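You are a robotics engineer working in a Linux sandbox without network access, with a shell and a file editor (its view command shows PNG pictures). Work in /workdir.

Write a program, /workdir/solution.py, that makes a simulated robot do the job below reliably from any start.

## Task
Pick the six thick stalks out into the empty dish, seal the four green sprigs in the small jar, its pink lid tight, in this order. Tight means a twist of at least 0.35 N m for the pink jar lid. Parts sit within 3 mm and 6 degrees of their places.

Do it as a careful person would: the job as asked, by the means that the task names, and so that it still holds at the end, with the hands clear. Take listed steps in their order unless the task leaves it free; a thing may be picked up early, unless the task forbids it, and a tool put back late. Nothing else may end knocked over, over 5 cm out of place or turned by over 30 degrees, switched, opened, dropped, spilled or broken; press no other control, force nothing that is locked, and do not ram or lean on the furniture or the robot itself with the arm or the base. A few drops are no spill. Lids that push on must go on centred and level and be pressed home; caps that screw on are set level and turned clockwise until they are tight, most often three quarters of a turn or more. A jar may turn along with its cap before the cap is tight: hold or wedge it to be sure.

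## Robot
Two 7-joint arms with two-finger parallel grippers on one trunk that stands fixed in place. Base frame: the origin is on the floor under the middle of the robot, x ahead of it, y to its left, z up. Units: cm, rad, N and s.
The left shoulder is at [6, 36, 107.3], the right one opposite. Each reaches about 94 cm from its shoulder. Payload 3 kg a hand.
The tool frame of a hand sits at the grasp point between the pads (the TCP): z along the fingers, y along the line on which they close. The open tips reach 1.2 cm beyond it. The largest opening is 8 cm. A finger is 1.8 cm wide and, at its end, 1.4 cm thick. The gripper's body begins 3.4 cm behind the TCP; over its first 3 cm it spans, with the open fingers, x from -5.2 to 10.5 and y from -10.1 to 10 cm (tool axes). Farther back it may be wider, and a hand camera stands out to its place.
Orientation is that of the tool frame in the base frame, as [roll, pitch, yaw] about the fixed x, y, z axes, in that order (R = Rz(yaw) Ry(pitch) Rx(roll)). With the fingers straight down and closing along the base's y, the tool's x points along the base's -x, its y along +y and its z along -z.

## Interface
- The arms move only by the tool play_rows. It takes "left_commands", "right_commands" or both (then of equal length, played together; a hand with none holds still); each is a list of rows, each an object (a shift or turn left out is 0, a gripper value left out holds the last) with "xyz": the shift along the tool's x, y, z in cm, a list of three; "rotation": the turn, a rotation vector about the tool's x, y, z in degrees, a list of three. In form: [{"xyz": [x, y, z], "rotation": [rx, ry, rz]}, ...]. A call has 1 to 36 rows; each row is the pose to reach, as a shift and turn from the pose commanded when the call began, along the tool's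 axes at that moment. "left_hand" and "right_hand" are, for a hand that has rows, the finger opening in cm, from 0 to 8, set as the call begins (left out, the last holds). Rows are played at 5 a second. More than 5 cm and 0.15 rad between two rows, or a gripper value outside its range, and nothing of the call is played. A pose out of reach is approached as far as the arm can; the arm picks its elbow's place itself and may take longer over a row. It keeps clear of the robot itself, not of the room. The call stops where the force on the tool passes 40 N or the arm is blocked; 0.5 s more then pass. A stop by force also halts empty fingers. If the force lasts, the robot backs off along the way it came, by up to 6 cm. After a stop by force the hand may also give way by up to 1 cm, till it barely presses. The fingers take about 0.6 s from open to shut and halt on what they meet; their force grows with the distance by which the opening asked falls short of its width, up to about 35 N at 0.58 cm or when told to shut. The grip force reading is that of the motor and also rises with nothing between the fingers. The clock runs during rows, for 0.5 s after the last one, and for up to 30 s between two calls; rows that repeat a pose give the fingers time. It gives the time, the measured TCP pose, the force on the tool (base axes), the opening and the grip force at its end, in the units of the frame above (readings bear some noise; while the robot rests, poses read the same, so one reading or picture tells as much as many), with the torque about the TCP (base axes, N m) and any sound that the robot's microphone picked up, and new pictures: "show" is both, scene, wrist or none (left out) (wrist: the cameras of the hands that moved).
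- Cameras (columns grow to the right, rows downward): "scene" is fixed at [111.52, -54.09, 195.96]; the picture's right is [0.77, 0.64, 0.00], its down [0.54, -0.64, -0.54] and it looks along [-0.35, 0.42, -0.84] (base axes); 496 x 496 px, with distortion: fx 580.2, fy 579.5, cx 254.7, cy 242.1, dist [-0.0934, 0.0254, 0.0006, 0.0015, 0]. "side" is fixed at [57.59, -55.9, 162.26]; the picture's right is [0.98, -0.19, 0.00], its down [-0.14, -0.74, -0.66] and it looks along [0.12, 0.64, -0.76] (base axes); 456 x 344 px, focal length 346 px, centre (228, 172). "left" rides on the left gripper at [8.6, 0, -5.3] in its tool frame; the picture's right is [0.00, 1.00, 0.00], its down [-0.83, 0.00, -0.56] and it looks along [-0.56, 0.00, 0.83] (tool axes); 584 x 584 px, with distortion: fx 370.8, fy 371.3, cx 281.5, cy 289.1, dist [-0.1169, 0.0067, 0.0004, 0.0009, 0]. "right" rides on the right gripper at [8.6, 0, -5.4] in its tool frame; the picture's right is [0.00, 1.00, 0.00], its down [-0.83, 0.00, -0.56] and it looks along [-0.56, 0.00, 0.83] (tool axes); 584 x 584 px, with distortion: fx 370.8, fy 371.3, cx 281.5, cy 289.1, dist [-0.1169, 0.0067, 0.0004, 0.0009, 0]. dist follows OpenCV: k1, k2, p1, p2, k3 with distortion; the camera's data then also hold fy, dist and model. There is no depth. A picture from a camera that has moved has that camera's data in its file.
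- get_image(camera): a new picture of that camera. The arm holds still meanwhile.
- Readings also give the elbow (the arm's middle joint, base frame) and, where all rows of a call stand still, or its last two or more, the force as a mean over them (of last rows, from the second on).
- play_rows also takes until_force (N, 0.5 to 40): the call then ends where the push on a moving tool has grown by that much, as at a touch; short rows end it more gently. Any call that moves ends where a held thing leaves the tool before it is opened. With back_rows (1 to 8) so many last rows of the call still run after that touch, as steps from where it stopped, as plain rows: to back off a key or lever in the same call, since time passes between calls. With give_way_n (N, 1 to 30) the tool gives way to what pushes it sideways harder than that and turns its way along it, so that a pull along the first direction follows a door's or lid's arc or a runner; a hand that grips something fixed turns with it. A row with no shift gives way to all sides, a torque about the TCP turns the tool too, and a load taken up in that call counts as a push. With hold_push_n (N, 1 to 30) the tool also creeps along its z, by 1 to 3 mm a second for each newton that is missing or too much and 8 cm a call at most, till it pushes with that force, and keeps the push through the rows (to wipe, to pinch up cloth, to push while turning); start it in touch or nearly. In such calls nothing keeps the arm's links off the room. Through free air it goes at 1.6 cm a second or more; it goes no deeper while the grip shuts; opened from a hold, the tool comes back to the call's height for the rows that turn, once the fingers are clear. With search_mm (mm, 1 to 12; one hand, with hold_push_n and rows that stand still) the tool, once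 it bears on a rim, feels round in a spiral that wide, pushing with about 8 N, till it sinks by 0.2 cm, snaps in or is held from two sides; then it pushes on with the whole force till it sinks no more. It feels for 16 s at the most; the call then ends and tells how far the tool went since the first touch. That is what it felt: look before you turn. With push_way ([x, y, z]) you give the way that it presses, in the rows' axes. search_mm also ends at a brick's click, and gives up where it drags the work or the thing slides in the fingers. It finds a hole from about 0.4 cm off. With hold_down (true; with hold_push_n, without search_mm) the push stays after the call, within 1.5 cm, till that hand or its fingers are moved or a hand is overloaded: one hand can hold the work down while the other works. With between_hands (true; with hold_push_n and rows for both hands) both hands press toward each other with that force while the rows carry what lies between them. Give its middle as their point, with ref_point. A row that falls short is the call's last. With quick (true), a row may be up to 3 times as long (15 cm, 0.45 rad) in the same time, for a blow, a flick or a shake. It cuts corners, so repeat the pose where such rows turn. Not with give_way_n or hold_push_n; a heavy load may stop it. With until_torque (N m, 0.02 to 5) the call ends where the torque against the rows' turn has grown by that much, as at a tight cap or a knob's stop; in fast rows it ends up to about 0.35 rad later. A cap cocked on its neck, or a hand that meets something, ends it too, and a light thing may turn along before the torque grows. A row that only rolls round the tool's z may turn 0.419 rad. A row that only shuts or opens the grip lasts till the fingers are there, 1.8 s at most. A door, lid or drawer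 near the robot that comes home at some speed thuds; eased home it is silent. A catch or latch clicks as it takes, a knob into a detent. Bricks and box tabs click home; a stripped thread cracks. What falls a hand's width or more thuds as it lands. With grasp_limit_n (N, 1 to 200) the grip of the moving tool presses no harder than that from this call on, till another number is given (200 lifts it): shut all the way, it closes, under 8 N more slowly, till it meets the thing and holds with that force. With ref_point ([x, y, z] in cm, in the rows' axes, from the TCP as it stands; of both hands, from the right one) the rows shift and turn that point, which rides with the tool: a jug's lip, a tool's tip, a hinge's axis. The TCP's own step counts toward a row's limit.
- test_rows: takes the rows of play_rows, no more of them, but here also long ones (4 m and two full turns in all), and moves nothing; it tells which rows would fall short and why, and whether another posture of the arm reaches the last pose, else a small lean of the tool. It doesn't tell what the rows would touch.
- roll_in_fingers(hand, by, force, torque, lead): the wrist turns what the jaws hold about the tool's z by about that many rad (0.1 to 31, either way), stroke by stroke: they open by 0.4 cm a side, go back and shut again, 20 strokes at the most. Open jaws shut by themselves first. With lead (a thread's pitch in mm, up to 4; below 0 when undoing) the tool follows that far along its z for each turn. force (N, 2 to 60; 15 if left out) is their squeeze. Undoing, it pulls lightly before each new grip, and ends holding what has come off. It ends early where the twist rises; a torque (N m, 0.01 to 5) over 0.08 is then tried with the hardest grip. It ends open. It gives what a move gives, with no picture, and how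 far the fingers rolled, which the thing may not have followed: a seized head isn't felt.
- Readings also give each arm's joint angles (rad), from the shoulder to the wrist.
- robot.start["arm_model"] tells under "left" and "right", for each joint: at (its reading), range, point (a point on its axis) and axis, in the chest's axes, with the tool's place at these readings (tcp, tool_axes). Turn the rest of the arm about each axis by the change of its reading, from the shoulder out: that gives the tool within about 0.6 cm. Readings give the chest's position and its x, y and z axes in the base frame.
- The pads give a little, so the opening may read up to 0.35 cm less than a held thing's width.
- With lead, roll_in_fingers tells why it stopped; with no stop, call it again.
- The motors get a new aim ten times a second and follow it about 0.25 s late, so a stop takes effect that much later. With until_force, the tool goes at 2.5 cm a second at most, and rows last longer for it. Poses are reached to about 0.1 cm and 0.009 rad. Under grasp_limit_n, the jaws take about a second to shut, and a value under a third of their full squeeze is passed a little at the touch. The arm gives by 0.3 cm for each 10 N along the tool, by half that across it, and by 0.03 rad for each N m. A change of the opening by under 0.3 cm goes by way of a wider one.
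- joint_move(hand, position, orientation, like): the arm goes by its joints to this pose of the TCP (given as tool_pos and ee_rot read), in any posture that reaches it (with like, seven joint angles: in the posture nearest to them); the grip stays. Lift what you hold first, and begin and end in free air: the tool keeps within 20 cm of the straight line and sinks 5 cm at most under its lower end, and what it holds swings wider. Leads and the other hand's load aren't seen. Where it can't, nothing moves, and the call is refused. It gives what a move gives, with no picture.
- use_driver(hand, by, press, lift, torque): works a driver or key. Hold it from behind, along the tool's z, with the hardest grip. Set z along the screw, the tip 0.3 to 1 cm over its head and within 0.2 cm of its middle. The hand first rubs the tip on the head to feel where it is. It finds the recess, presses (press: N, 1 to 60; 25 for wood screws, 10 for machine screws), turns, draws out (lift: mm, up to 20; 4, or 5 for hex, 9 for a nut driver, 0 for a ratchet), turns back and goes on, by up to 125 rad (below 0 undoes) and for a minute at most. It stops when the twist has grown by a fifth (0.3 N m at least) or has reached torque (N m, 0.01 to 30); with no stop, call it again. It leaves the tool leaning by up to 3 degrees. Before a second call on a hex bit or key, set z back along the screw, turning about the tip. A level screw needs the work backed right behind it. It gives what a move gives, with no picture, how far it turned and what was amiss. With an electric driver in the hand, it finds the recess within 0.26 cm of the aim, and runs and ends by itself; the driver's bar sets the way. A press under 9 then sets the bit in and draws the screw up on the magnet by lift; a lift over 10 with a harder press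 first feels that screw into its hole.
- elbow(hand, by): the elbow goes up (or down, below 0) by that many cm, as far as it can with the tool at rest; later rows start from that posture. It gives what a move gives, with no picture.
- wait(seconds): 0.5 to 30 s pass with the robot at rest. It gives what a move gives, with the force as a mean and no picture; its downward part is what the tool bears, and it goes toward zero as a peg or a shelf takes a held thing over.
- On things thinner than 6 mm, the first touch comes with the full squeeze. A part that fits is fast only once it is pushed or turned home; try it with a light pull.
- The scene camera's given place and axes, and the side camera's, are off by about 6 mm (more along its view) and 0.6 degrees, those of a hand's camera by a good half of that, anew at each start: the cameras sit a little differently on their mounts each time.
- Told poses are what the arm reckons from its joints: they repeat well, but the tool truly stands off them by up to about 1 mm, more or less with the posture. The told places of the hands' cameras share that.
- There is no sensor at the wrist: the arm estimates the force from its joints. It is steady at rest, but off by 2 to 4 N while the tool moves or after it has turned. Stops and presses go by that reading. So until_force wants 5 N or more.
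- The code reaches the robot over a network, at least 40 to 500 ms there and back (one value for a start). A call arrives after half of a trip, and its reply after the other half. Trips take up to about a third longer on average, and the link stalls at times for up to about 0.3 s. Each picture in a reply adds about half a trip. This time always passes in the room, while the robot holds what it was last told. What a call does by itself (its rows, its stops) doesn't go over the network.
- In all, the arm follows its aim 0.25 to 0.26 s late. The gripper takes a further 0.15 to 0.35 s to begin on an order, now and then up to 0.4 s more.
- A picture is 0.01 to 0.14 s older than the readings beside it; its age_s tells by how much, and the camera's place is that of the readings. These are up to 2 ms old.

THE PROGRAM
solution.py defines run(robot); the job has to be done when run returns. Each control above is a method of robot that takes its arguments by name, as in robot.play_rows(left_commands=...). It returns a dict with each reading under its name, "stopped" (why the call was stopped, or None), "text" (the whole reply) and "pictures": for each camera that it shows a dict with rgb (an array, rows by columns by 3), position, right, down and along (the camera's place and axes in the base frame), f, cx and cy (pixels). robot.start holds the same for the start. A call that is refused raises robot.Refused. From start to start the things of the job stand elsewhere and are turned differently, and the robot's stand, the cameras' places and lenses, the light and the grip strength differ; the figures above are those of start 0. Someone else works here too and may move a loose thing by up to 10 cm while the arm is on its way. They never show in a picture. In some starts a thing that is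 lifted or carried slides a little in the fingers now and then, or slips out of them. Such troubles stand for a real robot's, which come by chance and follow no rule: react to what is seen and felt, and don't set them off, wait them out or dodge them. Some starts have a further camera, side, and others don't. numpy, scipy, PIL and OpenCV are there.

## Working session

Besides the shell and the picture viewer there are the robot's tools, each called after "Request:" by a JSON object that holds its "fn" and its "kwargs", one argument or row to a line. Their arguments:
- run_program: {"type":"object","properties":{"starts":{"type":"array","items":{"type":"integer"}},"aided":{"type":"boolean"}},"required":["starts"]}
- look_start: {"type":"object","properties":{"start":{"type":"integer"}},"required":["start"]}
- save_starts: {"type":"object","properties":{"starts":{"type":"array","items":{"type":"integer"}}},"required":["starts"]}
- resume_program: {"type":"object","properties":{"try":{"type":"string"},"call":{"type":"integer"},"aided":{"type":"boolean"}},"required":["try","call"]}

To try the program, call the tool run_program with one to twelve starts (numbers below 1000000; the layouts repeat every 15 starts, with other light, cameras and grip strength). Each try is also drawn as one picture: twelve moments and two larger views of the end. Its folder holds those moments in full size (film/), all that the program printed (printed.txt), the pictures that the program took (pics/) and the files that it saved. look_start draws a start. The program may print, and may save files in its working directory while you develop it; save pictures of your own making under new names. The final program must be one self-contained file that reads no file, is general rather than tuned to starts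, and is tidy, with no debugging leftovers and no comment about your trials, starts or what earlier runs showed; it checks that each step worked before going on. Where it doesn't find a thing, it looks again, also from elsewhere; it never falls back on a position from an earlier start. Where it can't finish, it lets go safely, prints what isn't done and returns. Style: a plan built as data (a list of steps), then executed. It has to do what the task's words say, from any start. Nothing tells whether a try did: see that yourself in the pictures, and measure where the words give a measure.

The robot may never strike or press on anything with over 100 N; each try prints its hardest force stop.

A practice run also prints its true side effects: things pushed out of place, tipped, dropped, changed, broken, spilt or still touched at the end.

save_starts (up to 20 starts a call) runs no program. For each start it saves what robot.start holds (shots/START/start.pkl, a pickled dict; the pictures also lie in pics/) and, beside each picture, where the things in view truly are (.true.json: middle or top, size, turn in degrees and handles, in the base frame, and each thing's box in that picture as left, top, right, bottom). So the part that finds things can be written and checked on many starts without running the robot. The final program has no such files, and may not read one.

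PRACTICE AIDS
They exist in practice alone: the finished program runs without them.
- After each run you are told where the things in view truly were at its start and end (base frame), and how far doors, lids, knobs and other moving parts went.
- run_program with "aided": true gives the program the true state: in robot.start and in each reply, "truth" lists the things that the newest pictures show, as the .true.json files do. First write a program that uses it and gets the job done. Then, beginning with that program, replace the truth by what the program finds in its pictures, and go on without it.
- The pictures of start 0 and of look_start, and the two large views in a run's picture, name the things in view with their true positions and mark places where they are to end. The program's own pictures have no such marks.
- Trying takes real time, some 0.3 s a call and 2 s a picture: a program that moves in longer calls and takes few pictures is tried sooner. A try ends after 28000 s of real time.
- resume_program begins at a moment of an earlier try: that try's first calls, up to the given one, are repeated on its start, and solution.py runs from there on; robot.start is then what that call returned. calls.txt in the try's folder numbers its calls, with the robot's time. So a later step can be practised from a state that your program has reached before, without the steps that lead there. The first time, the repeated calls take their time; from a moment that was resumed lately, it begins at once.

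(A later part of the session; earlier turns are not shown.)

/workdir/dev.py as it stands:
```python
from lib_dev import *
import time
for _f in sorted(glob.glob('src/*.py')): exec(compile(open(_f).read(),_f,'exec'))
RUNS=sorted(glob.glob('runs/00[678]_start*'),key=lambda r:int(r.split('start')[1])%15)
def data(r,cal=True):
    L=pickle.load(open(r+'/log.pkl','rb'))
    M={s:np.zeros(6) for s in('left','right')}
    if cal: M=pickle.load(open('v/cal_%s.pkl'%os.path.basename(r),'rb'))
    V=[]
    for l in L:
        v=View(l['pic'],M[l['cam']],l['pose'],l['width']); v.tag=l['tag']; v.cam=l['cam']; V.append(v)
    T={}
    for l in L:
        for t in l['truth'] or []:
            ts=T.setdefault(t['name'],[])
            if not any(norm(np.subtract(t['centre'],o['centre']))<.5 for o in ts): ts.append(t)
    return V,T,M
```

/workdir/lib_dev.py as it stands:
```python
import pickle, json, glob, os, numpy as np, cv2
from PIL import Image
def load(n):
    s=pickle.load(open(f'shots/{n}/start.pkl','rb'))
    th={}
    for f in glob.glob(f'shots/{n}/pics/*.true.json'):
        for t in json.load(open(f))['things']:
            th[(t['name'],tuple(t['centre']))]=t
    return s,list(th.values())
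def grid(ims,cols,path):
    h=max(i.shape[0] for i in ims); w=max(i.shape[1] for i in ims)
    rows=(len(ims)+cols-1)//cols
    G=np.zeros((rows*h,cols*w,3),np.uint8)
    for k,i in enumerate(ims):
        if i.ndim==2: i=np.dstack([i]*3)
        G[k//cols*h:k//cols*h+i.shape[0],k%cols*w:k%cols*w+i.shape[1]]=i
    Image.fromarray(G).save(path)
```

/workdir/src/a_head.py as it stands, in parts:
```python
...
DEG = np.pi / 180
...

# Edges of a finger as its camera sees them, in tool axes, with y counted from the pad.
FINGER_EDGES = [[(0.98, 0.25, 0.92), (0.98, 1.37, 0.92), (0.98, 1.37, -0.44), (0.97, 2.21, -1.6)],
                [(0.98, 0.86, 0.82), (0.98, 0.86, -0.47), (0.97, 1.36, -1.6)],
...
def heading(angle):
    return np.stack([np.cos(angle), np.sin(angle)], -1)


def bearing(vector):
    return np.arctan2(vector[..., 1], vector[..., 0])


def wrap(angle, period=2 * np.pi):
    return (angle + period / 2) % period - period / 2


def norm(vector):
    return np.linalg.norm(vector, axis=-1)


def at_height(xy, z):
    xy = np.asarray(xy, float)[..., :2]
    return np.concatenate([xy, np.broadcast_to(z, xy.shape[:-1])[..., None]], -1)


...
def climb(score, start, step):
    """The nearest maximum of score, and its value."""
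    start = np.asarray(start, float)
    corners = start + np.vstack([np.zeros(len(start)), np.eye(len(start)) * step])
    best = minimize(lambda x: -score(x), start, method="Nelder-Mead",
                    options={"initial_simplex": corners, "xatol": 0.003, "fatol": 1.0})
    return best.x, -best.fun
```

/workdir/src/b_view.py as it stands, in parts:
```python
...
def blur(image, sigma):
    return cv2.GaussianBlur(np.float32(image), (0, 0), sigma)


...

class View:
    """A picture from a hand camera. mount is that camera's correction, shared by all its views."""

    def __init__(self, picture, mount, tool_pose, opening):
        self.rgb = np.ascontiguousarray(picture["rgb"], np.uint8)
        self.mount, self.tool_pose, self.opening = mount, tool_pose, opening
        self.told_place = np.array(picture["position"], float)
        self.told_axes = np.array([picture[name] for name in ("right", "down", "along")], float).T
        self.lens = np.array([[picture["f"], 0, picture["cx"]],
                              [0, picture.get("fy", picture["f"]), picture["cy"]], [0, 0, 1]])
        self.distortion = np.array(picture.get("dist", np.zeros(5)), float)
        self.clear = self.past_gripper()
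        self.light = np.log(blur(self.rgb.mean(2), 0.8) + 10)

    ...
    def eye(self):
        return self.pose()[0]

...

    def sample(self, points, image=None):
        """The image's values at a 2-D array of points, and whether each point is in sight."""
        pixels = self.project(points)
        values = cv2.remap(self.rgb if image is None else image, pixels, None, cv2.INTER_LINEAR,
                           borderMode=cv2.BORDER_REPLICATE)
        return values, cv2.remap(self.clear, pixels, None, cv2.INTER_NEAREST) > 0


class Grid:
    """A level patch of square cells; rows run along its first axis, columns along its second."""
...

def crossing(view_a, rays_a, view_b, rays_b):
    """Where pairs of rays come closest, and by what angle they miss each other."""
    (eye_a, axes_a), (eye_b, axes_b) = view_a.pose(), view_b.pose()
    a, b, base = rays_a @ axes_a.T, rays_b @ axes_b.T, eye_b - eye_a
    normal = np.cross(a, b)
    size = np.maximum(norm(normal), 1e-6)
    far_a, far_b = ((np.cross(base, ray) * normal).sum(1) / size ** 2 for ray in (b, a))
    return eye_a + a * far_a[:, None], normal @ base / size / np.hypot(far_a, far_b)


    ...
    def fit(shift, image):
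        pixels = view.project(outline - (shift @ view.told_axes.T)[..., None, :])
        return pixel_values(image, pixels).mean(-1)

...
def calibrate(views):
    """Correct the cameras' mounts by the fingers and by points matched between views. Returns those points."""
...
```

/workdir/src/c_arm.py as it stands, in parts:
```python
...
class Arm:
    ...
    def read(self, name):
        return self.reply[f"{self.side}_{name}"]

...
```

View /workdir/v/a.png

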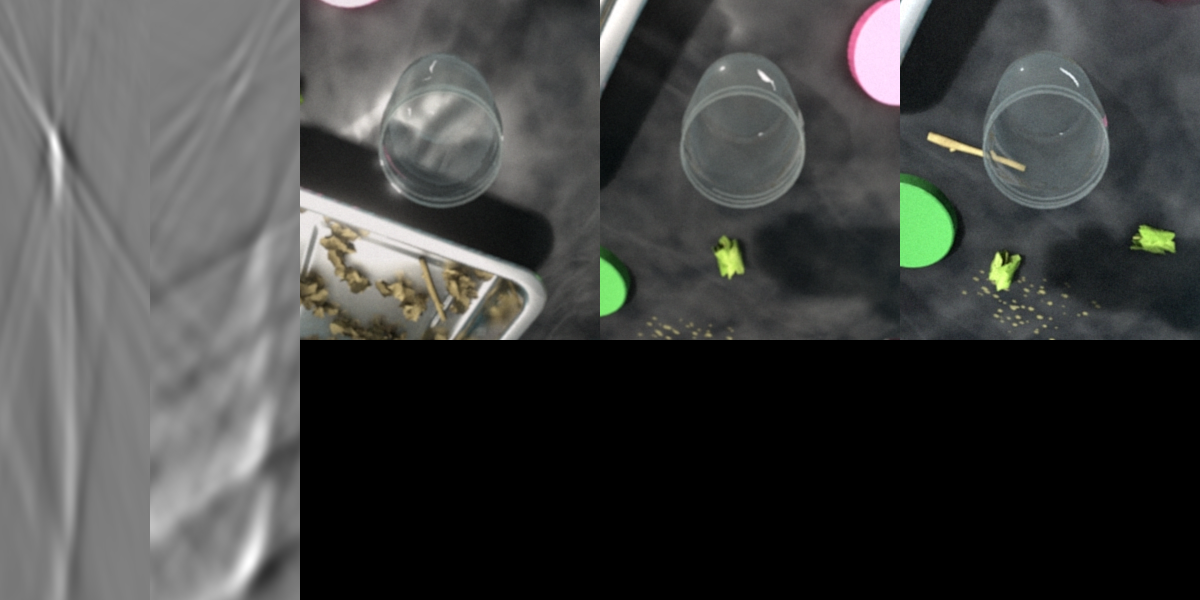

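```bash
cd /workdir
cat > t3.py <<'E'
from dev import *
np.set_printoptions(precision=2,suppress=True,linewidth=220,sign=' ',floatmode='fixed')
print('cols: log R/G, log B/G (+8). table | rel: stalk on table, stalk in tray, sprig, greenlid, pink, dishfloor, floor tile')
for i in range(15):
    V,T,M=data(RUNS[i]); tr=T['picking tray'][0]
    for cam in('left','right')[:1+(i%3==0)]:
        vs=[v for v in V if v.cam==cam and v.tag in('mid','tray')]
        def col(P):
            X=[]
            for v in vs:
                s,ok=v.sample(np.array(P).reshape(1,-1,3)); X.append(s[ok])
            X=np.log(np.concatenate(X)+8.); 
            return np.median(X[:,[0,2]]-X[:,[1]],0) if len(X) else np.zeros(2)*np.nan
        g=Grid(tr['centre'],(16,30),.5,tr['yaw']*DEG); loc=abs((g.xy-g.centre)@g.axes.T); w=col(at_height(g.xy[(loc[...,0]>14)|(loc[...,1]>20)],76))
        st=lambda f:[np.add(t['centre'],[*(heading(t['yaw']*DEG)*k),0]) for t in T['thick stalk'] if f(t['centre'][2]) for k in(-2,-1,0,1,2)]
        ce=lambda n:[t['centre'] for t in T[n]]
        print('%2d'%i,cam[0],w,'|',*[col(P)-w for P in(st(lambda z:z<76.5),st(lambda z:z>76.5),ce('green sprig'),ce('small screw lid'),ce('pink jar lid'),ce('empty steel dish'),at_height(g.centre-g.axes[0]*21,76))])
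E
python3 t3.py
```

```text
cols: log R/G, log B/G (+8). table | rel: stalk on table, stalk in tray, sprig, greenlid, pink, dishfloor, floor tile
 0 l [ 0.02  0.01] | [ 0.10 -0.24] [ 0.13 -0.34] [-0.16 -0.80] [-0.60 -0.68] [ 0.49  0.27] [ nan  nan] [ 0.26 -0.08]
 0 r [ 0.00 -0.03] | [ 0.13 -0.30] [ 0.15 -0.33] [-0.15 -0.76] [-0.62 -0.72] [ 0.61  0.32] [-0.03  0.00] [ 0.48 -0.15]
 1 l [ 0.04  0.01] | [ 0.11 -0.32] [ 0.14 -0.35] [-0.18 -0.79] [-0.62 -0.67] [ 0.44  0.29] [ nan  nan] [ 0.29 -0.07]
 2 l [ 0.10 -0.13] | [ 0.13 -0.31] [ 0.13 -0.33] [-0.18 -0.81] [-0.57 -0.67] [ 0.46  0.28] [-0.06 -0.00] [ 0.50 -0.19]
 3 l [ 0.02 -0.08] | [ 0.08 -0.30] [ 0.15 -0.35] [-0.18 -0.79] [-0.60 -0.66] [ 0.38  0.28] [-0.06  0.02] [ 0.30 -0.09]
 3 r [ 0.00 -0.05] | [ 0.17 -0.31] [ 0.17 -0.34] [-0.17 -0.87] [ nan  nan] [ nan  nan] [-0.06  0.00] [ 0.47 -0.12]
 4 l [-0.09  0.03] | [ 0.12 -0.32] [ 0.14 -0.33] [-0.17 -0.78] [-0.60 -0.68] [ 0.42  0.25] [ nan  nan] [ 0.40 -0.14]
 5 l [ 0.00  0.01] | [ 0.15 -0.33] [ 0.11 -0.32] [-0.18 -0.78] [-0.59 -0.66] [ 0.20  0.19] [ nan  nan] [ 0.43 -0.13]
 6 l [-0.02 -0.02] | [ 0.14 -0.35] [ 0.13 -0.37] [-0.17 -0.74] [-0.61 -0.68] [ 0.41  0.26] [ nan  nan] [ 0.29 -0.07]
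 6 r [-0.04 -0.02] | [ 0.10 -0.34] [ 0.16 -0.34] [-0.09 -0.36] [-0.64 -0.72] [ 0.67  0.35] [-0.02  0.01] [ 0.59 -0.19]
 7 l [ 0.00 -0.04] | [ 0.10 -0.31] [ 0.13 -0.30] [-0.19 -0.77] [-0.56 -0.62] [ 0.45  0.26] [ nan  nan] [ 0.33 -0.07]
 8 l [-0.03  0.02] | [ 0.06 -0.11] [ 0.13 -0.32] [-0.17 -0.81] [-0.61 -0.68] [ 0.51  0.27] [ nan  nan] [ 0.25 -0.08]
 9 l [-0.01 -0.01] | [ 0.03 -0.16] [ 0.12 -0.32] [-0.10 -0.66] [-0.46 -0.55] [ 0.10  0.08] [ nan  nan] [ 0.41 -0.12]
 9 r [-0.04  0.00] | [ 0.12 -0.27] [ 0.12 -0.30] [-0.18 -0.80] [-0.49 -0.60] [ nan  nan] [-0.04 -0.01] [ 0.50 -0.16]
10 l [ 0.03 -0.03] | [ 0.13 -0.31] [ 0.13 -0.33] [-0.17 -0.77] [-0.59 -0.66] [ 0.26  0.21] [-0.03 -0.01] [ 0.31 -0.09]
11 l [-0.01 -0.01] | [ 0.10 -0.25] [ 0.12 -0.34] [-0.16 -0.74] [-0.56 -0.60] [ 0.28  0.21] [ nan  nan] [ 0.42 -0.08]
12 l [-0.01 -0.03] | [ 0.10 -0.32] [ 0.12 -0.30] [-0.20 -0.78] [-0.57 -0.67] [ 0.22  0.19] [ nan  nan] [ 0.36 -0.09]
12 r [-0.01 -0.03] | [ 0.10 -0.21] [ 0.14 -0.35] [-0.15 -0.75] [-0.61 -0.72] [ 0.58  0.32] [ 0.01  0.03] [ 0.56 -0.14]
13 l [-0.01  0.00] | [ 0.13 -0.35] [ 0.14 -0.36] [-0.18 -0.79] [-0.62 -0.68] [ 0.52  0.27] [ nan  nan] [ 0.26 -0.11]
14 l [-0.05  0.03] | [ 0.11 -0.31] [ 0.11 -0.26] [-0.14 -0.71] [-0.55 -0.65] [ 0.19  0.14] [ nan  nan] [ 0.28 -0.11]
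```

```bash
cd /workdir; python3 - <<'E'
s=open('/workdir/src/b_view.py').read()
s=s.replace('''class View:
    """A picture from a hand camera. mount is that camera's correction, shared by all its views."""

    def __init__(self, picture, mount, tool_pose, opening):''','''def ramp(value, low, high):
    return np.clip((value - low) / (high - low), 0, 1)


@dataclass(eq=False)
class Camera:
    """What all views of one hand camera share: the correction of its mount, and its colour cast."""
    mount: np.ndarray = field(default_factory=lambda: np.zeros(6))
    cast: np.ndarray = field(default_factory=lambda: np.zeros(2, np.float32))


class View:
    """A picture from a hand camera."""

    def __init__(self, picture, camera, tool_pose, opening):''')
s=s.replace("self.mount, self.tool_pose, self.opening = mount, tool_pose, opening","self.camera, self.mount, self.tool_pose, self.opening = camera, camera.mount, tool_pose, opening")
s=s.replace('''    def sample(self''','''    def chroma(self):
        """Red and blue over green, as logarithms, less the camera's cast."""
        level = np.log(blur(self.rgb, 0.9) + 8)
        return level[..., [0, 2]] - level[..., [1]] - self.camera.cast

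    def tint(self, name):
        """How well each pixel has the named colour, from 0 to 1."""
        red, blue = np.moveaxis(self.chroma(), -1, 0)
        hue = np.arctan2(red, -blue) / DEG
        if name == "tan":
            return ramp(-blue, 0.08, 0.2) * ramp(hue, 0, 8) * ramp(hue, 52, 40)
        if name == "green":
            return ramp(-blue, 0.25, 0.45) * ramp(hue, -31, -25) * ramp(hue, 2, -4)
        if name == "pink":
            return ramp(np.minimum(red, 1.5 * blue) * (1 + 4 * ramp(self.light, 5.0, 5.45)), 0.12, 0.26)
        return ramp(np.hypot(red, blue), 0.24, 0.14)

    def sample(self''')
s=s.replace('''def crossing(''','''def fuse(layers, prior=0.0):
    """The weighted mean of (values, weight) layers, and their total weight."""
    total = weights = 0
    for values, weight in layers:
        total, weights = total + values * weight, weights + np.float32(weight)
    return total / (weights + prior + 1e-6), weights


def crossing(''')
open('/workdir/src/b_view.py','w').write(s)
s=open('/workdir/src/a_head.py').read()
s=s.replace('''
# Edges of a finger''','''
TRAY_SIZE, DISH_SIZE = (22.6, 32.0, 4.5), (17.0, 22.6, 3.0)
PAN_CORNER, PAN_FLANGE, PAN_WALL, PAN_FLOOR = 3.5, 1.4, 2.2, 0.3
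JAR_RADIUS, JAR_HEIGHT, JAR_MOUTH = 2.9, 8.8, 2.58
BIG_JAR_RADIUS, BIG_JAR_HEIGHT, BIG_JAR_MOUTH = 3.8, 10.5, 3.4
LID_RADIUS, LID_HEIGHT = 3.0, 1.6
STALK_LENGTH, STALK_WIDTH = 6.8, 0.55
SPRIG_LENGTH, SPRIG_WIDTH = 3.1, 1.9

# Edges of a finger''')
open('/workdir/src/a_head.py','w').write(s)
E
cat > src/d_find.py <<'E'


# ---------------------------------------------------------------- finding vessels

@dataclass(eq=False)
class Pan:
    """The tray or the dish: a rounded rectangle with a flat flange."""
    centre: np.ndarray
    yaw: float
    size: tuple
    table: float

    @property
    def top(self):
        return self.table + self.size[2]

    @property
    def axes(self):
        return np.array([heading(self.yaw), heading(self.yaw + np.pi / 2)])

    def outside(self, xy):
        """The distance outside the flange's outer edge, below zero within it."""
        over = abs((np.asarray(xy)[..., :2] - self.centre) @ self.axes.T) - np.divide(self.size[:2], 2) + PAN_CORNER
        u, v = over[..., 0], over[..., 1]
        return np.hypot(np.maximum(u, 0), np.maximum(v, 0)) + np.minimum(np.maximum(u, v), 0) - PAN_CORNER

    def outline(self):
        """Points along the outer edge, and the outward directions there."""
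        corners = (np.divide(self.size[:2], 2) - PAN_CORNER) * np.array([(1, 1), (-1, 1), (-1, -1), (1, -1), (1, 1)])
        spine = np.concatenate([[a] * 8 + list(np.linspace(a, b, 24)) for a, b in zip(corners, corners[1:])])
        normals = heading(np.concatenate([k + np.minimum(np.arange(32) / 8, 1) for k in range(4)]) * np.pi / 2)
        return self.centre + (spine + PAN_CORNER * normals) @ self.axes, normals @ self.axes

    def shows(self, points, eye):
        """Whether points lower than the rim are not hidden by the pan from this eye."""
        at_rim = self.outside(points + (eye - points) * (self.top - points[..., 2:]) / (eye[2] - points[..., 2:]))
        return np.where(self.outside(points) < -PAN_WALL, at_rim < -PAN_FLANGE, at_rim > 0.1)


def table_height(points):
    """The height at which most of the matched points above the floor lie."""
    heights = points[points[:, 2] > 40, 2]
    if len(heights) < 10:
        return None
    levels = np.arange(heights.min(), heights.max(), 0.02)
    return levels[np.exp(-((heights[:, None] - levels) / 0.2) ** 2).sum(0).argmax()]


def fit_pan(views, pan, free_height=False):
    """Move a pan's outline onto the bright edge of its flange. Returns it with its score."""
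    def moved(x):
        return replace(pan, centre=pan.centre + x[:2], yaw=pan.yaw + x[2] / 15, table=pan.table + sum(x[3:]))

    def score(x, reach):
        guess = moved(x)
        points, normals = guess.outline()
        pairs = at_height([points - reach * normals, points + reach * normals], guess.top - 0.2)
        samples = (view.sample(pairs, view.light) for view in views)
        step, seen = fuse((np.tanh(1.5 * (light[0] - light[1])), ok.all(0)) for light, ok in samples)
        return step.sum() / max((seen > 0).sum(), 0.6 * len(step))

    change, value = np.zeros(4 if free_height else 3), 0.0
    for reach in (0.6, 0.15):
        change, value = climb(lambda x: score(x, reach), change, reach)
    return moved(change), value


def find_pan(views, size, table, grid, avoid=None, free_height=False):
    """Search the grid for a pan of this size that does not overlap avoid."""
    def edges(view):
        light, ok = view.sample(at_height(grid.xy, table + size[2] - 0.2), view.light)
        slope = np.array(np.gradient(blur(light, 1.2)))
        return slope / (np.hypot(*slope) + 0.08), ok

    slope = fuse(map(edges, views), 0.3)[0]
    patch = Grid((0, 0), 21, grid.cell, bearing(grid.axes[0]))
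    allowed = True if avoid is None else avoid.outside(grid.xy) > size[0] / 2 - 2.5
    guesses = []
    for yaw in np.arange(-90, 90, 3) * DEG:
        gap = Pan(np.zeros(2), yaw, size, table).outside(patch.xy)
        kernels = np.gradient(ramp(-gap, -0.3, 0.3))
        match = sum(cv2.filter2D(s, -1, k, borderType=cv2.BORDER_CONSTANT) for s, k in zip(slope, kernels)) * allowed
        guesses.append((match.max(), Pan(grid.xy.reshape(-1, 2)[match.argmax()], yaw, size, table)))
    fits = [fit_pan(views, pan, free_height) for _, pan in sorted(guesses, key=lambda g: -g[0])[:3]]
    pan, score = max(fits, key=lambda fit: fit[1])
    pan.score = score #DBG
    return pan if score > 0.45 else None


def ring_votes(view, grid, z, radius):
    """For each cell, how well a thin bright ring around it shows at this height, and how much of it is in sight."""
    light, ok = view.sample(at_height(grid.xy, z), view.light)
    light = blur(light, 1.0 if grid.cell > 0.07 else 1.5)
    uu, uv, vv = (cv2.Sobel(light, -1, k, 2 - k, ksize=3) / 4 for k in range(3))
    weight = ok * (uu + vv < 0) / (np.hypot(uu - vv, 2 * uv) + 0.012)
    patch = Grid((0, 0), radius + 0.3, grid.cell)
    ring, angle = np.exp(-((norm(patch.xy) - radius) / 0.08) ** 2), 2 * bearing(patch.xy)
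    ring /= ring.sum()
    votes = -sum(cv2.filter2D(np.float32(part * weight), -1, ring * wave)
                 for part, wave in ((uu - vv, np.cos(angle)), (2 * uv, np.sin(angle))))
    seen = cv2.filter2D(np.float32(ok), -1, ring)
    return votes / np.maximum(seen, 0.3), np.maximum(seen, 0)


def find_mouth(views, grid, z, radius):
    """The likeliest place of a glass jar's open mouth, and its score."""
    def layer(view):
        votes, seen = ring_votes(view, grid, z - 0.16, radius)
        return votes, seen * np.minimum(1, (24 / norm(at_height(grid.xy, z) - view.eye)) ** 2)

    votes = fuse(map(layer, views), 0.5)[0]
    return grid.xy.reshape(-1, 2)[votes.argmax()], votes.max()


def fit_lid(views, centre, z):
    """Fit the outline of a level lid whose top is at z. Returns its middle and the score."""
    normals = heading(np.arange(0, 360, 5) * DEG)
    images = [np.log(blur(view.rgb[..., 0], 0.8) + 10) + view.tint("pink") for view in views]

    def score(xy, reach):
        layers = []
        for view, image in zip(views, images):
            facing = ((view.eye[:2] - xy - LID_RADIUS * normals) * normals).sum(1) > 0
            pairs = [xy + (LID_RADIUS + side * reach) * normals for side in (-1, 1)]
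            value, ok = view.sample(at_height(pairs, z - 0.05 - (LID_HEIGHT - 0.05) * facing), image)
            layers.append((np.tanh(value[0] - value[1]), ok.all(0)))
        step, seen = fuse(layers)
        return step.sum() / max((seen > 0).sum(), 0.6 * len(step))

    value = 0.0
    for reach in (0.7, 0.25, 0.08):
        centre, value = climb(lambda xy: score(xy, reach), centre[:2], reach)
    return centre, value
E
python3 - <<'E'
s=open('/workdir/dev.py').read()
s=s.replace("M={s:np.zeros(6) for s in('left','right')}","M={s:Camera() for s in('left','right')}").replace("""    if cal: M=pickle.load(open('v/cal_%s.pkl'%os.path.basename(r),'rb'))
""","""    if cal: M={k:Camera(m) for k,m in pickle.load(open('v/cal_%s.pkl'%os.path.basename(r),'rb')).items()}
""").replace("    return V,T,M","""    if cal:
        tr=T['picking tray'][0]; g=Grid(tr['centre'],(16,30),.5,tr['yaw']*DEG); loc=abs((g.xy-g.centre)@g.axes.T); P=at_height(g.xy[(loc[...,0]>14)|(loc[...,1]>20)],76)[None]
        for k,c in M.items():
            S=[v.sample(P,v.chroma()) for v in V if v.cam==k]; c.cast=np.median(np.concatenate([s[ok] for s,ok in S]),0)
    return V,T,M
def pans(T): return [Pan(np.array(T[n][0]['centre'][:2]),T[n][0]['yaw']*DEG,s,76.) for n,s in(('picking tray',TRAY_SIZE),('empty steel dish',DISH_SIZE))]
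np.set_printoptions(precision=2,suppress=True,linewidth=220)""")
open('/workdir/dev.py','w').write(s)
E
cat > t3.py <<'E'
from dev import *
for i in range(15):
    V,T,M=data(RUNS[i],False); tr,di=pans(T); t0=time.time()
    O=[v for v in V if v.tag in('start','over')]
    z=table_height(calibrate(O)); g=Grid((55,0),(55,95),.3)
    a=find_pan(O,TRAY_SIZE,z,g,None,True); b=find_pan(O,DISH_SIZE,a.table,g,a)
    t0=time.time()-t0
    V,T,M=data(RUNS[i]); mid=[v for v in V if v.tag in('mid','tray')]
    g=Grid(tr.centre+6*tr.axes[0],(26,50),.1,tr.yaw)
    J=np.array(T['sample jar'][0]['centre'][:2]); BJ=np.array(T['open packing jar'][0]['centre'][:2]); L=np.array(T['pink jar lid'][0]['centre'][:2])
    def second(z,r,true):
        def layer(view):
            votes, seen = ring_votes(view, g, z - 0.16, r)
            return votes, seen * np.minimum(1, (24 / norm(at_height(g.xy, z) - view.eye)) ** 2)
        m=fuse(map(layer,mid),.5)[0]; d=norm(g.xy-true); return '%.2f/%.2f'%(m[d<.5].max(),m[d>1.5].max())
    js=[find_mouth([v],Grid(J+.3,6,.04),84.8,JAR_MOUTH) for v in V[-3:]]
    l,ls=fit_lid(mid,L+.6,77.6)
    print(i,'%.1fs z %.1f %.1f tray %.2f %.2f dish %.2f %.2f'%(t0,z,a.table,norm(a.centre-tr.centre),a.score,norm(b.centre-di.centre),b.score),'jar',second(84.8,JAR_MOUTH,J),'big',second(86.5,BIG_JAR_MOUTH,BJ),np.array([norm(p-J) for p,s in js]),np.array([s for p,s in js]),'lid',l-L,'%.2f'%ls)
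E
python3 t3.py
```

```text
0 3.7s z 76.0 76.1 tray 0.24 0.72 dish 0.22 0.67 jar 0.57/0.35 big 0.27/0.19 [0.15 0.1  0.08] [0.35 0.21 0.39] lid [ 0.03 -0.08] 0.63
1 3.7s z 76.1 76.2 tray 0.08 0.70 dish 0.09 0.74 jar 0.51/0.29 big 0.21/0.19 [0.03 0.06 0.06] [0.35 0.22 0.36] lid [-0.02 -0.03] 0.56
2 3.5s z 76.6 76.0 tray 0.06 0.76 dish 0.24 0.68 jar 0.54/0.32 big 0.44/0.19 [0.06 0.06 0.1 ] [0.41 0.31 0.36] lid [-0.06  0.08] 0.79
3 3.5s z 76.1 76.3 tray 0.06 0.71 dish 0.29 0.77 jar 0.57/0.32 big 0.20/0.21 [0.06 0.06 0.06] [0.32 0.24 0.39] lid [ 0.05 -0.02] 0.66
4 3.3s z 76.1 76.1 tray 0.22 0.72 dish 0.30 0.75 jar 0.48/0.32 big 0.18/0.19 [0.06 0.06 0.03] [0.36 0.31 0.35] lid [-0.02  0.09] 0.61
5 3.2s z 77.0 76.2 tray 0.19 0.71 dish 0.20 0.71 jar 0.56/0.30 big 0.23/0.18 [0.06 0.06 0.06] [0.32 0.27 0.38] lid [ 0.01 -0.02] 0.65
6 3.1s z 76.3 76.0 tray 0.01 0.74 dish 0.08 0.76 jar 0.53/0.32 big 0.23/0.20 [0.06 0.03 0.1 ] [0.37 0.26 0.38] lid [0.05 0.03] 0.66
7 3.2s z 76.6 76.1 tray 0.10 0.76 dish 0.17 0.77 jar 0.52/0.33 big 0.25/0.20 [0.14 0.14 0.06] [0.36 0.31 0.38] lid [0.05 0.02] 0.65
8 3.1s z 76.0 75.9 tray 0.22 0.71 dish 0.21 0.71 jar 0.49/0.33 big 0.20/0.20 [0.06 0.06 0.06] [0.34 0.28 0.38] lid [ 0.13 -0.  ] 0.57
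9 3.0s z 75.7 75.8 tray 0.13 0.64 dish 0.19 0.63 jar 0.59/0.29 big 0.20/0.21 [0.1  0.06 0.14] [0.37 0.3  0.39] lid [0.06 0.08] 0.60
10 3.7s z 76.3 76.0 tray 0.04 0.65 dish 0.06 0.65 jar 0.46/0.30 big 0.17/0.19 [0.08 0.06 0.06] [0.34 0.28 0.39] lid [0.03 0.13] 0.75
11 3.4s z 76.6 76.2 tray 0.38 0.69 dish 0.28 0.74 jar 0.44/0.30 big 0.20/0.20 [0.08 0.1  0.17] [0.37 0.27 0.38] lid [ 0.02 -0.1 ] 0.61
12 3.7s z 76.4 75.7 tray 0.09 0.72 dish 0.14 0.60 jar 0.59/0.29 big 0.19/0.19 [0.08 0.06 0.1 ] [0.34 0.22 0.4 ] lid [ 0.09 -0.05] 0.65
13 3.7s z 76.4 75.8 tray 0.11 0.74 dish 0.18 0.74 jar 0.53/0.32 big 0.21/0.20 [0.03 0.06 0.06] [0.34 0.3  0.4 ] lid [-0.08 -0.01] 0.71
14 3.1s z 76.3 76.1 tray 0.16 0.73 dish 0.13 0.77 jar 0.53/0.30 big 0.19/0.18 [0.06 0.06 0.03] [0.36 0.3  0.38] lid [-0.1  -0.06] 0.59
```

```bash
cd /workdir; cat > src/e_small.py <<'E'


# ---------------------------------------------------------------- finding stalks and sprigs

@dataclass(eq=False)
class Piece:
    """A stalk or a sprig lying on a surface at the height floor."""
    kind: str
    centre: np.ndarray
    yaw: float
    floor: float
    score: float
    length: float
    tries: int = 0


def floor_at(pans, xy):
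    return pans[0].table + PAN_FLOOR * np.any([pan.outside(xy) < -PAN_WALL for pan in pans], 0)


def sightings(views, pans, grid, lift):
    """For each view that sees some of the grid: the view, the grid's points and how well it sees each."""
    points = at_height(grid.xy, floor_at(pans, grid.xy) + lift)
    for view in views:
        weight = np.float32(view.sample(points, view.light)[1])
        seen = points[weight > 0]
        weight[weight > 0] = np.all([pan.shows(seen, view.eye) for pan in pans], 0) * np.minimum(
            1, (26 / norm(seen - view.eye)) ** 4)
        if weight.max() > 0.1:
            yield view, points, weight


def grain(rgb):
    """The direction across the local edges as (cos, sin) of twice its angle, short where it is unclear."""
    level = np.log(blur(rgb, 0.7) + 10)
    u, v = np.gradient(level, axis=(0, 1))
    uu, uv, vv = (blur(product.mean(2), 0.8) for product in (u * u, u * v, v * v))
    return np.array([uu - vv, 2 * uv]) / (uu + vv + 1e-4)


def find_stalks(views, pans, grid):
    """Straight tan rods, which leaves may partly cover, the likeliest first."""
    def layer(view, points, weight):
        tan = view.sample(points, view.tint("tan"))[0]
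        return np.array([tan, *grain(view.sample(points)[0])]), weight

    maps, seen = fuse(itertools.starmap(layer, sightings(views, pans, grid, STALK_WIDTH / 2)), 0.03)
    if not np.any(seen):
        return []
    maps = np.float32(np.dstack([*maps, seen < 0.05]))
    size = int(np.hypot(*grid.shape)) + 2

    def along(image, length, width):
        return cv2.blur(image, tuple(2 * int(extent / grid.cell / 2) + 1 for extent in (width, length)))

    best, best_yaw = np.zeros(grid.shape, np.float32), np.zeros(grid.shape)
    for angle in np.arange(0, 180, 3):
        spin = cv2.getRotationMatrix2D(grid.middle[::-1].tolist(), -float(angle), 1)
        spin[:, 2] += size / 2 - grid.middle[::-1]
        tan, cos, sin, hidden = cv2.split(cv2.warpAffine(maps, spin, (size, size)))
        lined = -(cos * np.float32(np.cos(2 * angle * DEG)) + sin * np.float32(np.sin(2 * angle * DEG)))
        core = ramp(along(tan, 0.3, 0.25), 0.15, 0.6)
        flank = along(tan, 0.6, 0.3)
        flanks = [np.roll(flank, side * round(0.65 / grid.cell), 1) for side in (-1, 1)]
        bare = core * ramp(along(lined, 0.8, 0.6), 0.35, 0.8) * (1 - 0.25 * (flanks[0] + flanks[1]))
        score = along(bare - 1.5 * np.maximum(1 - core - hidden, 0), 6.2, 0)
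        score = cv2.warpAffine(score, spin, grid.shape[::-1], flags=cv2.INTER_LINEAR | cv2.WARP_INVERSE_MAP)
        best_yaw[score > best] = angle * DEG + bearing(grid.axes[0])
        best = np.maximum(best, score)
    find_stalks.dbg = maps, best.copy() #DBG
    stalks = []
    while best.max() > 0.06 and len(stalks) < 25:
        cell = np.unravel_index(best.argmax(), best.shape)
        centre, yaw = grid.xy[cell], best_yaw[cell]
        stalks.append(Piece("stalk", centre, yaw, float(floor_at(pans, centre)), float(best[cell]), STALK_LENGTH))
        offset = abs((grid.xy - centre) @ np.array([heading(yaw), heading(yaw + np.pi / 2)]).T)
        parallel = abs(wrap(best_yaw - yaw, np.pi)) < 20 * DEG
        best[(offset[..., 0] < np.where(parallel, 5.5, 1)) & (offset[..., 1] < 0.5 + 0.08 * offset[..., 0])] = 0
    return stalks


def blobs(views, pans, grid, colour, lift):
    """The patches on which the views agree that they have this colour: (cells' places, agreement)."""
    share = fuse(((view.sample(points, view.tint(colour))[0], weight)
                  for view, points, weight in sightings(views, pans, grid, lift)), 0.03)[0]
    labels, count = ndimage.label(blur(share + np.zeros(grid.shape), 0.12 / grid.cell) > 0.4)
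    return [(grid.xy[labels == k], share[labels == k].mean()) for k in range(1, count + 1)]


def find_sprigs(views, pans, grid):
    sprigs = []
    for cells, share in blobs(views, pans, grid, "green", 1.1):
        area = len(cells) * grid.cell ** 2
        if 0.8 < area < 16:
            centre = cells.mean(0)
            axis = np.linalg.eigh(np.cov(cells.T))[1][:, 1]
            ahead = (cells - centre) @ axis > 0
            for part in [cells] if area < 8.5 else [cells[ahead], cells[~ahead]]:
                yaw = bearing(np.linalg.eigh(np.cov(part.T))[1][:, 1])
                sprigs.append(Piece("sprig", part.mean(0), yaw, float(floor_at(pans, centre)),
                                    share * min(area / 4.5, 1), SPRIG_LENGTH))
    return sorted(sprigs, key=lambda sprig: -sprig.score)
E
cat > t3.py <<'E'
from dev import *
def rep(found,truth,lat=True):
    out=[];used=set()
    for t in sorted(truth,key=lambda t:t['centre'][2]):
        c=np.array(t['centre'][:2]); y=t['yaw']*DEG
        m=[f for f in found if norm(f.centre-c)<(4 if lat else 1.5) and (not lat or abs(wrap(f.yaw-y,np.pi))<.3 and abs((f.centre-c)@heading(y+np.pi/2))<.5)]
        tag='T' if t['foot_top_z'][0]>76.15 else ''
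        if m: f=m[0]; used.add(f); out.append('%s%.2f(%.1f,%.2f,%d)'%(tag,f.score,abs((f.centre-c)@heading(y)),abs((f.centre-c)@heading(y+np.pi/2)),abs(wrap(f.yaw-y,np.pi))/DEG))
        else: out.append(tag+'MISS')
    return ' '.join(out)+' FP '+' '.join('%.2f@%d,%d'%(f.score,*f.centre) for f in [f for f in found if f not in used][:3])
if __name__=='__main__':
  for i in range(15):
    V,T,M=data(RUNS[i]); P=pans(T); tr=P[0]; mid=[v for v in V if v.tag in('mid','tray')]; t0=time.time()
    g=Grid(tr.centre+2*tr.axes[0]+5*tr.axes[1],(20,40),.08,tr.yaw)
    S=find_stalks(mid,P,g); t0=time.time()-t0
    print(i,'%.0fs'%t0,rep(S,T['thick stalk']))
    print('     ',rep(find_sprigs(mid,P,Grid(g.centre,(20,40),.15,tr.yaw)),T['green sprig'],False))
E
python3 t3.py
```

```text
0 4s 0.92(0.1,0.11,1) 0.99(0.1,0.04,1) T0.55(0.1,0.10,1) T0.27(0.4,0.12,1) T0.72(0.2,0.06,0) T0.81(0.1,0.07,0) FP 0.61@63,14 0.53@81,14 0.51@79,19
      0.89(0.2,0.02,2) 0.86(0.2,0.04,0) 0.89(0.1,0.17,1) 0.88(0.0,0.10,1) FP 
1 4s 0.93(0.1,0.05,0) 0.99(0.1,0.04,0) 0.94(0.1,0.03,0) 0.94(0.1,0.06,1) T0.54(0.0,0.10,0) T0.36(0.2,0.00,3) FP 0.67@76,15 0.49@76,5 0.34@76,-4
      0.84(0.2,0.02,6) 0.88(0.1,0.00,13) 0.88(0.1,0.00,6) 0.82(0.1,0.04,6) FP 
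2 4s 0.93(0.1,0.01,0) 0.95(0.3,0.11,0) 0.94(0.2,0.02,1) 0.91(0.0,0.05,4) T0.82(0.1,0.07,0) T0.32(0.3,0.35,7) FP 0.64@58,52 0.63@50,59 0.42@64,45
      0.84(0.1,0.16,3) 0.88(0.2,0.13,2) T0.84(0.1,0.27,7) T0.79(0.0,0.03,36) FP 
3 4s 0.99(0.1,0.03,0) 0.94(0.1,0.04,2) T0.20(0.1,0.04,3) T0.30(0.1,0.24,2) T0.31(0.0,0.01,1) T0.78(0.0,0.10,1) FP 0.69@76,20 0.58@76,10 0.50@76,2
      0.90(0.1,0.10,2) 0.89(0.2,0.06,1) 0.87(0.0,0.03,1) 0.88(0.1,0.01,1) FP 
4 4s 0.95(0.0,0.01,0) 0.95(0.2,0.02,0) 0.94(0.0,0.03,3) T0.10(0.1,0.14,1) T0.39(1.5,0.04,5) T0.55(0.1,0.09,4) FP 0.64@76,-2 0.62@76,5 0.40@58,14
      0.88(0.1,0.01,5) 0.89(0.1,0.05,7) T0.80(0.2,0.00,6) T0.83(0.1,0.01,7) FP 
5 3s 0.93(0.1,0.01,0) 0.91(0.1,0.05,0) 0.95(0.1,0.12,0) T0.85(0.2,0.03,1) T0.60(0.7,0.03,0) T0.79(0.1,0.08,3) FP 0.56@76,-2 0.52@76,15 0.51@76,5
      0.87(0.1,0.08,2) 0.88(0.0,0.01,1) 0.86(0.0,0.08,7) 0.87(0.0,0.09,3) FP 
6 3s 0.93(0.2,0.01,2) 0.96(0.1,0.02,0) 0.94(0.1,0.01,0) T0.19(0.2,0.01,0) T0.79(0.1,0.12,1) T0.14(0.2,0.02,1) FP 0.67@76,14 0.62@76,4 0.58@76,-2
      0.89(0.0,0.04,4) 0.88(0.0,0.12,2) 0.90(0.1,0.01,2) 0.84(0.0,0.15,3) FP 
7 3s 0.89(0.1,0.10,0) 0.92(0.4,0.09,2) 0.98(0.1,0.10,0) 0.97(0.0,0.02,1) T0.41(0.1,0.01,0) T0.83(0.1,0.18,2) FP 0.61@76,15 0.59@76,5 0.45@74,19
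      0.87(0.0,0.15,4) 0.90(0.1,0.03,0) 0.89(0.0,0.10,0) T0.87(0.1,0.01,5) FP 
8 4s 0.94(0.3,0.08,1) T0.82(0.1,0.09,1) T0.38(0.6,0.28,2) T0.75(0.2,0.05,0) T0.37(0.4,0.08,2) T0.93(0.2,0.10,1) FP 0.50@75,5 0.49@57,13 0.49@75,14
      0.85(0.1,0.09,1) 0.86(0.0,0.15,8) 0.87(0.0,0.12,1) 0.86(0.0,0.02,3) FP 
9 3s 0.87(0.1,0.25,2) 0.98(0.0,0.08,0) 0.90(0.2,0.10,2) T0.27(0.0,0.04,0) T0.51(0.1,0.29,6) T0.79(0.1,0.09,1) FP 0.71@76,-2 0.62@76,14 0.60@76,5
      0.86(0.1,0.05,4) 0.89(0.2,0.03,3) 0.89(0.0,0.01,2) 0.83(0.1,0.13,3) FP 
10 4s 0.67(0.8,0.03,3) 0.99(0.1,0.05,0) 0.93(0.1,0.09,0) T0.90(0.1,0.06,0) T0.59(0.1,0.05,4) T0.12(0.6,0.08,0) FP 0.62@81,15 0.61@81,26 0.58@81,7
      0.88(0.1,0.08,1) 0.89(0.2,0.03,1) T0.88(0.2,0.04,2) T0.85(0.1,0.00,5) FP 
11 4s 0.91(0.1,0.15,1) 0.99(0.2,0.06,0) T0.82(0.2,0.12,0) T0.44(0.0,0.00,8) T0.59(0.6,0.04,4) T0.57(0.1,0.28,1) FP 0.68@76,15 0.48@58,13 0.43@76,5
      0.84(0.1,0.02,2) 0.87(0.1,0.15,2) 0.87(0.3,0.17,4) T0.80(0.1,0.03,5) FP 
12 4s 0.95(0.1,0.01,0) 0.93(0.0,0.01,1) 0.99(0.1,0.03,1) 0.94(0.1,0.01,0) T0.86(0.2,0.03,1) T0.54(0.2,0.08,1) FP 0.52@76,14 0.51@76,-3 0.44@58,13
      0.89(0.2,0.06,6) 0.90(0.0,0.01,2) T0.86(0.1,0.07,1) T0.86(0.0,0.15,4) FP 
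13 3s 0.94(0.0,0.00,0) 0.92(0.0,0.06,0) 0.99(0.0,0.08,0) 0.99(0.0,0.03,0) T0.32(0.6,0.18,3) T0.76(0.0,0.06,0) FP 0.68@76,15 0.62@76,5 0.49@76,-2
      0.89(0.1,0.05,6) T0.90(0.1,0.09,2) T0.84(0.1,0.04,0) T0.81(0.0,0.00,1) FP 
14 4s 0.93(0.1,0.06,2) 0.98(0.1,0.09,0) 0.89(0.3,0.02,1) 0.97(0.1,0.01,0) 0.94(0.1,0.08,2) T0.86(0.1,0.10,0) FP 0.74@76,15 0.65@76,5 0.60@76,-3
      0.89(0.1,0.08,0) 0.87(0.0,0.16,1) 0.90(0.0,0.08,0) 0.89(0.0,0.06,0) FP 
```

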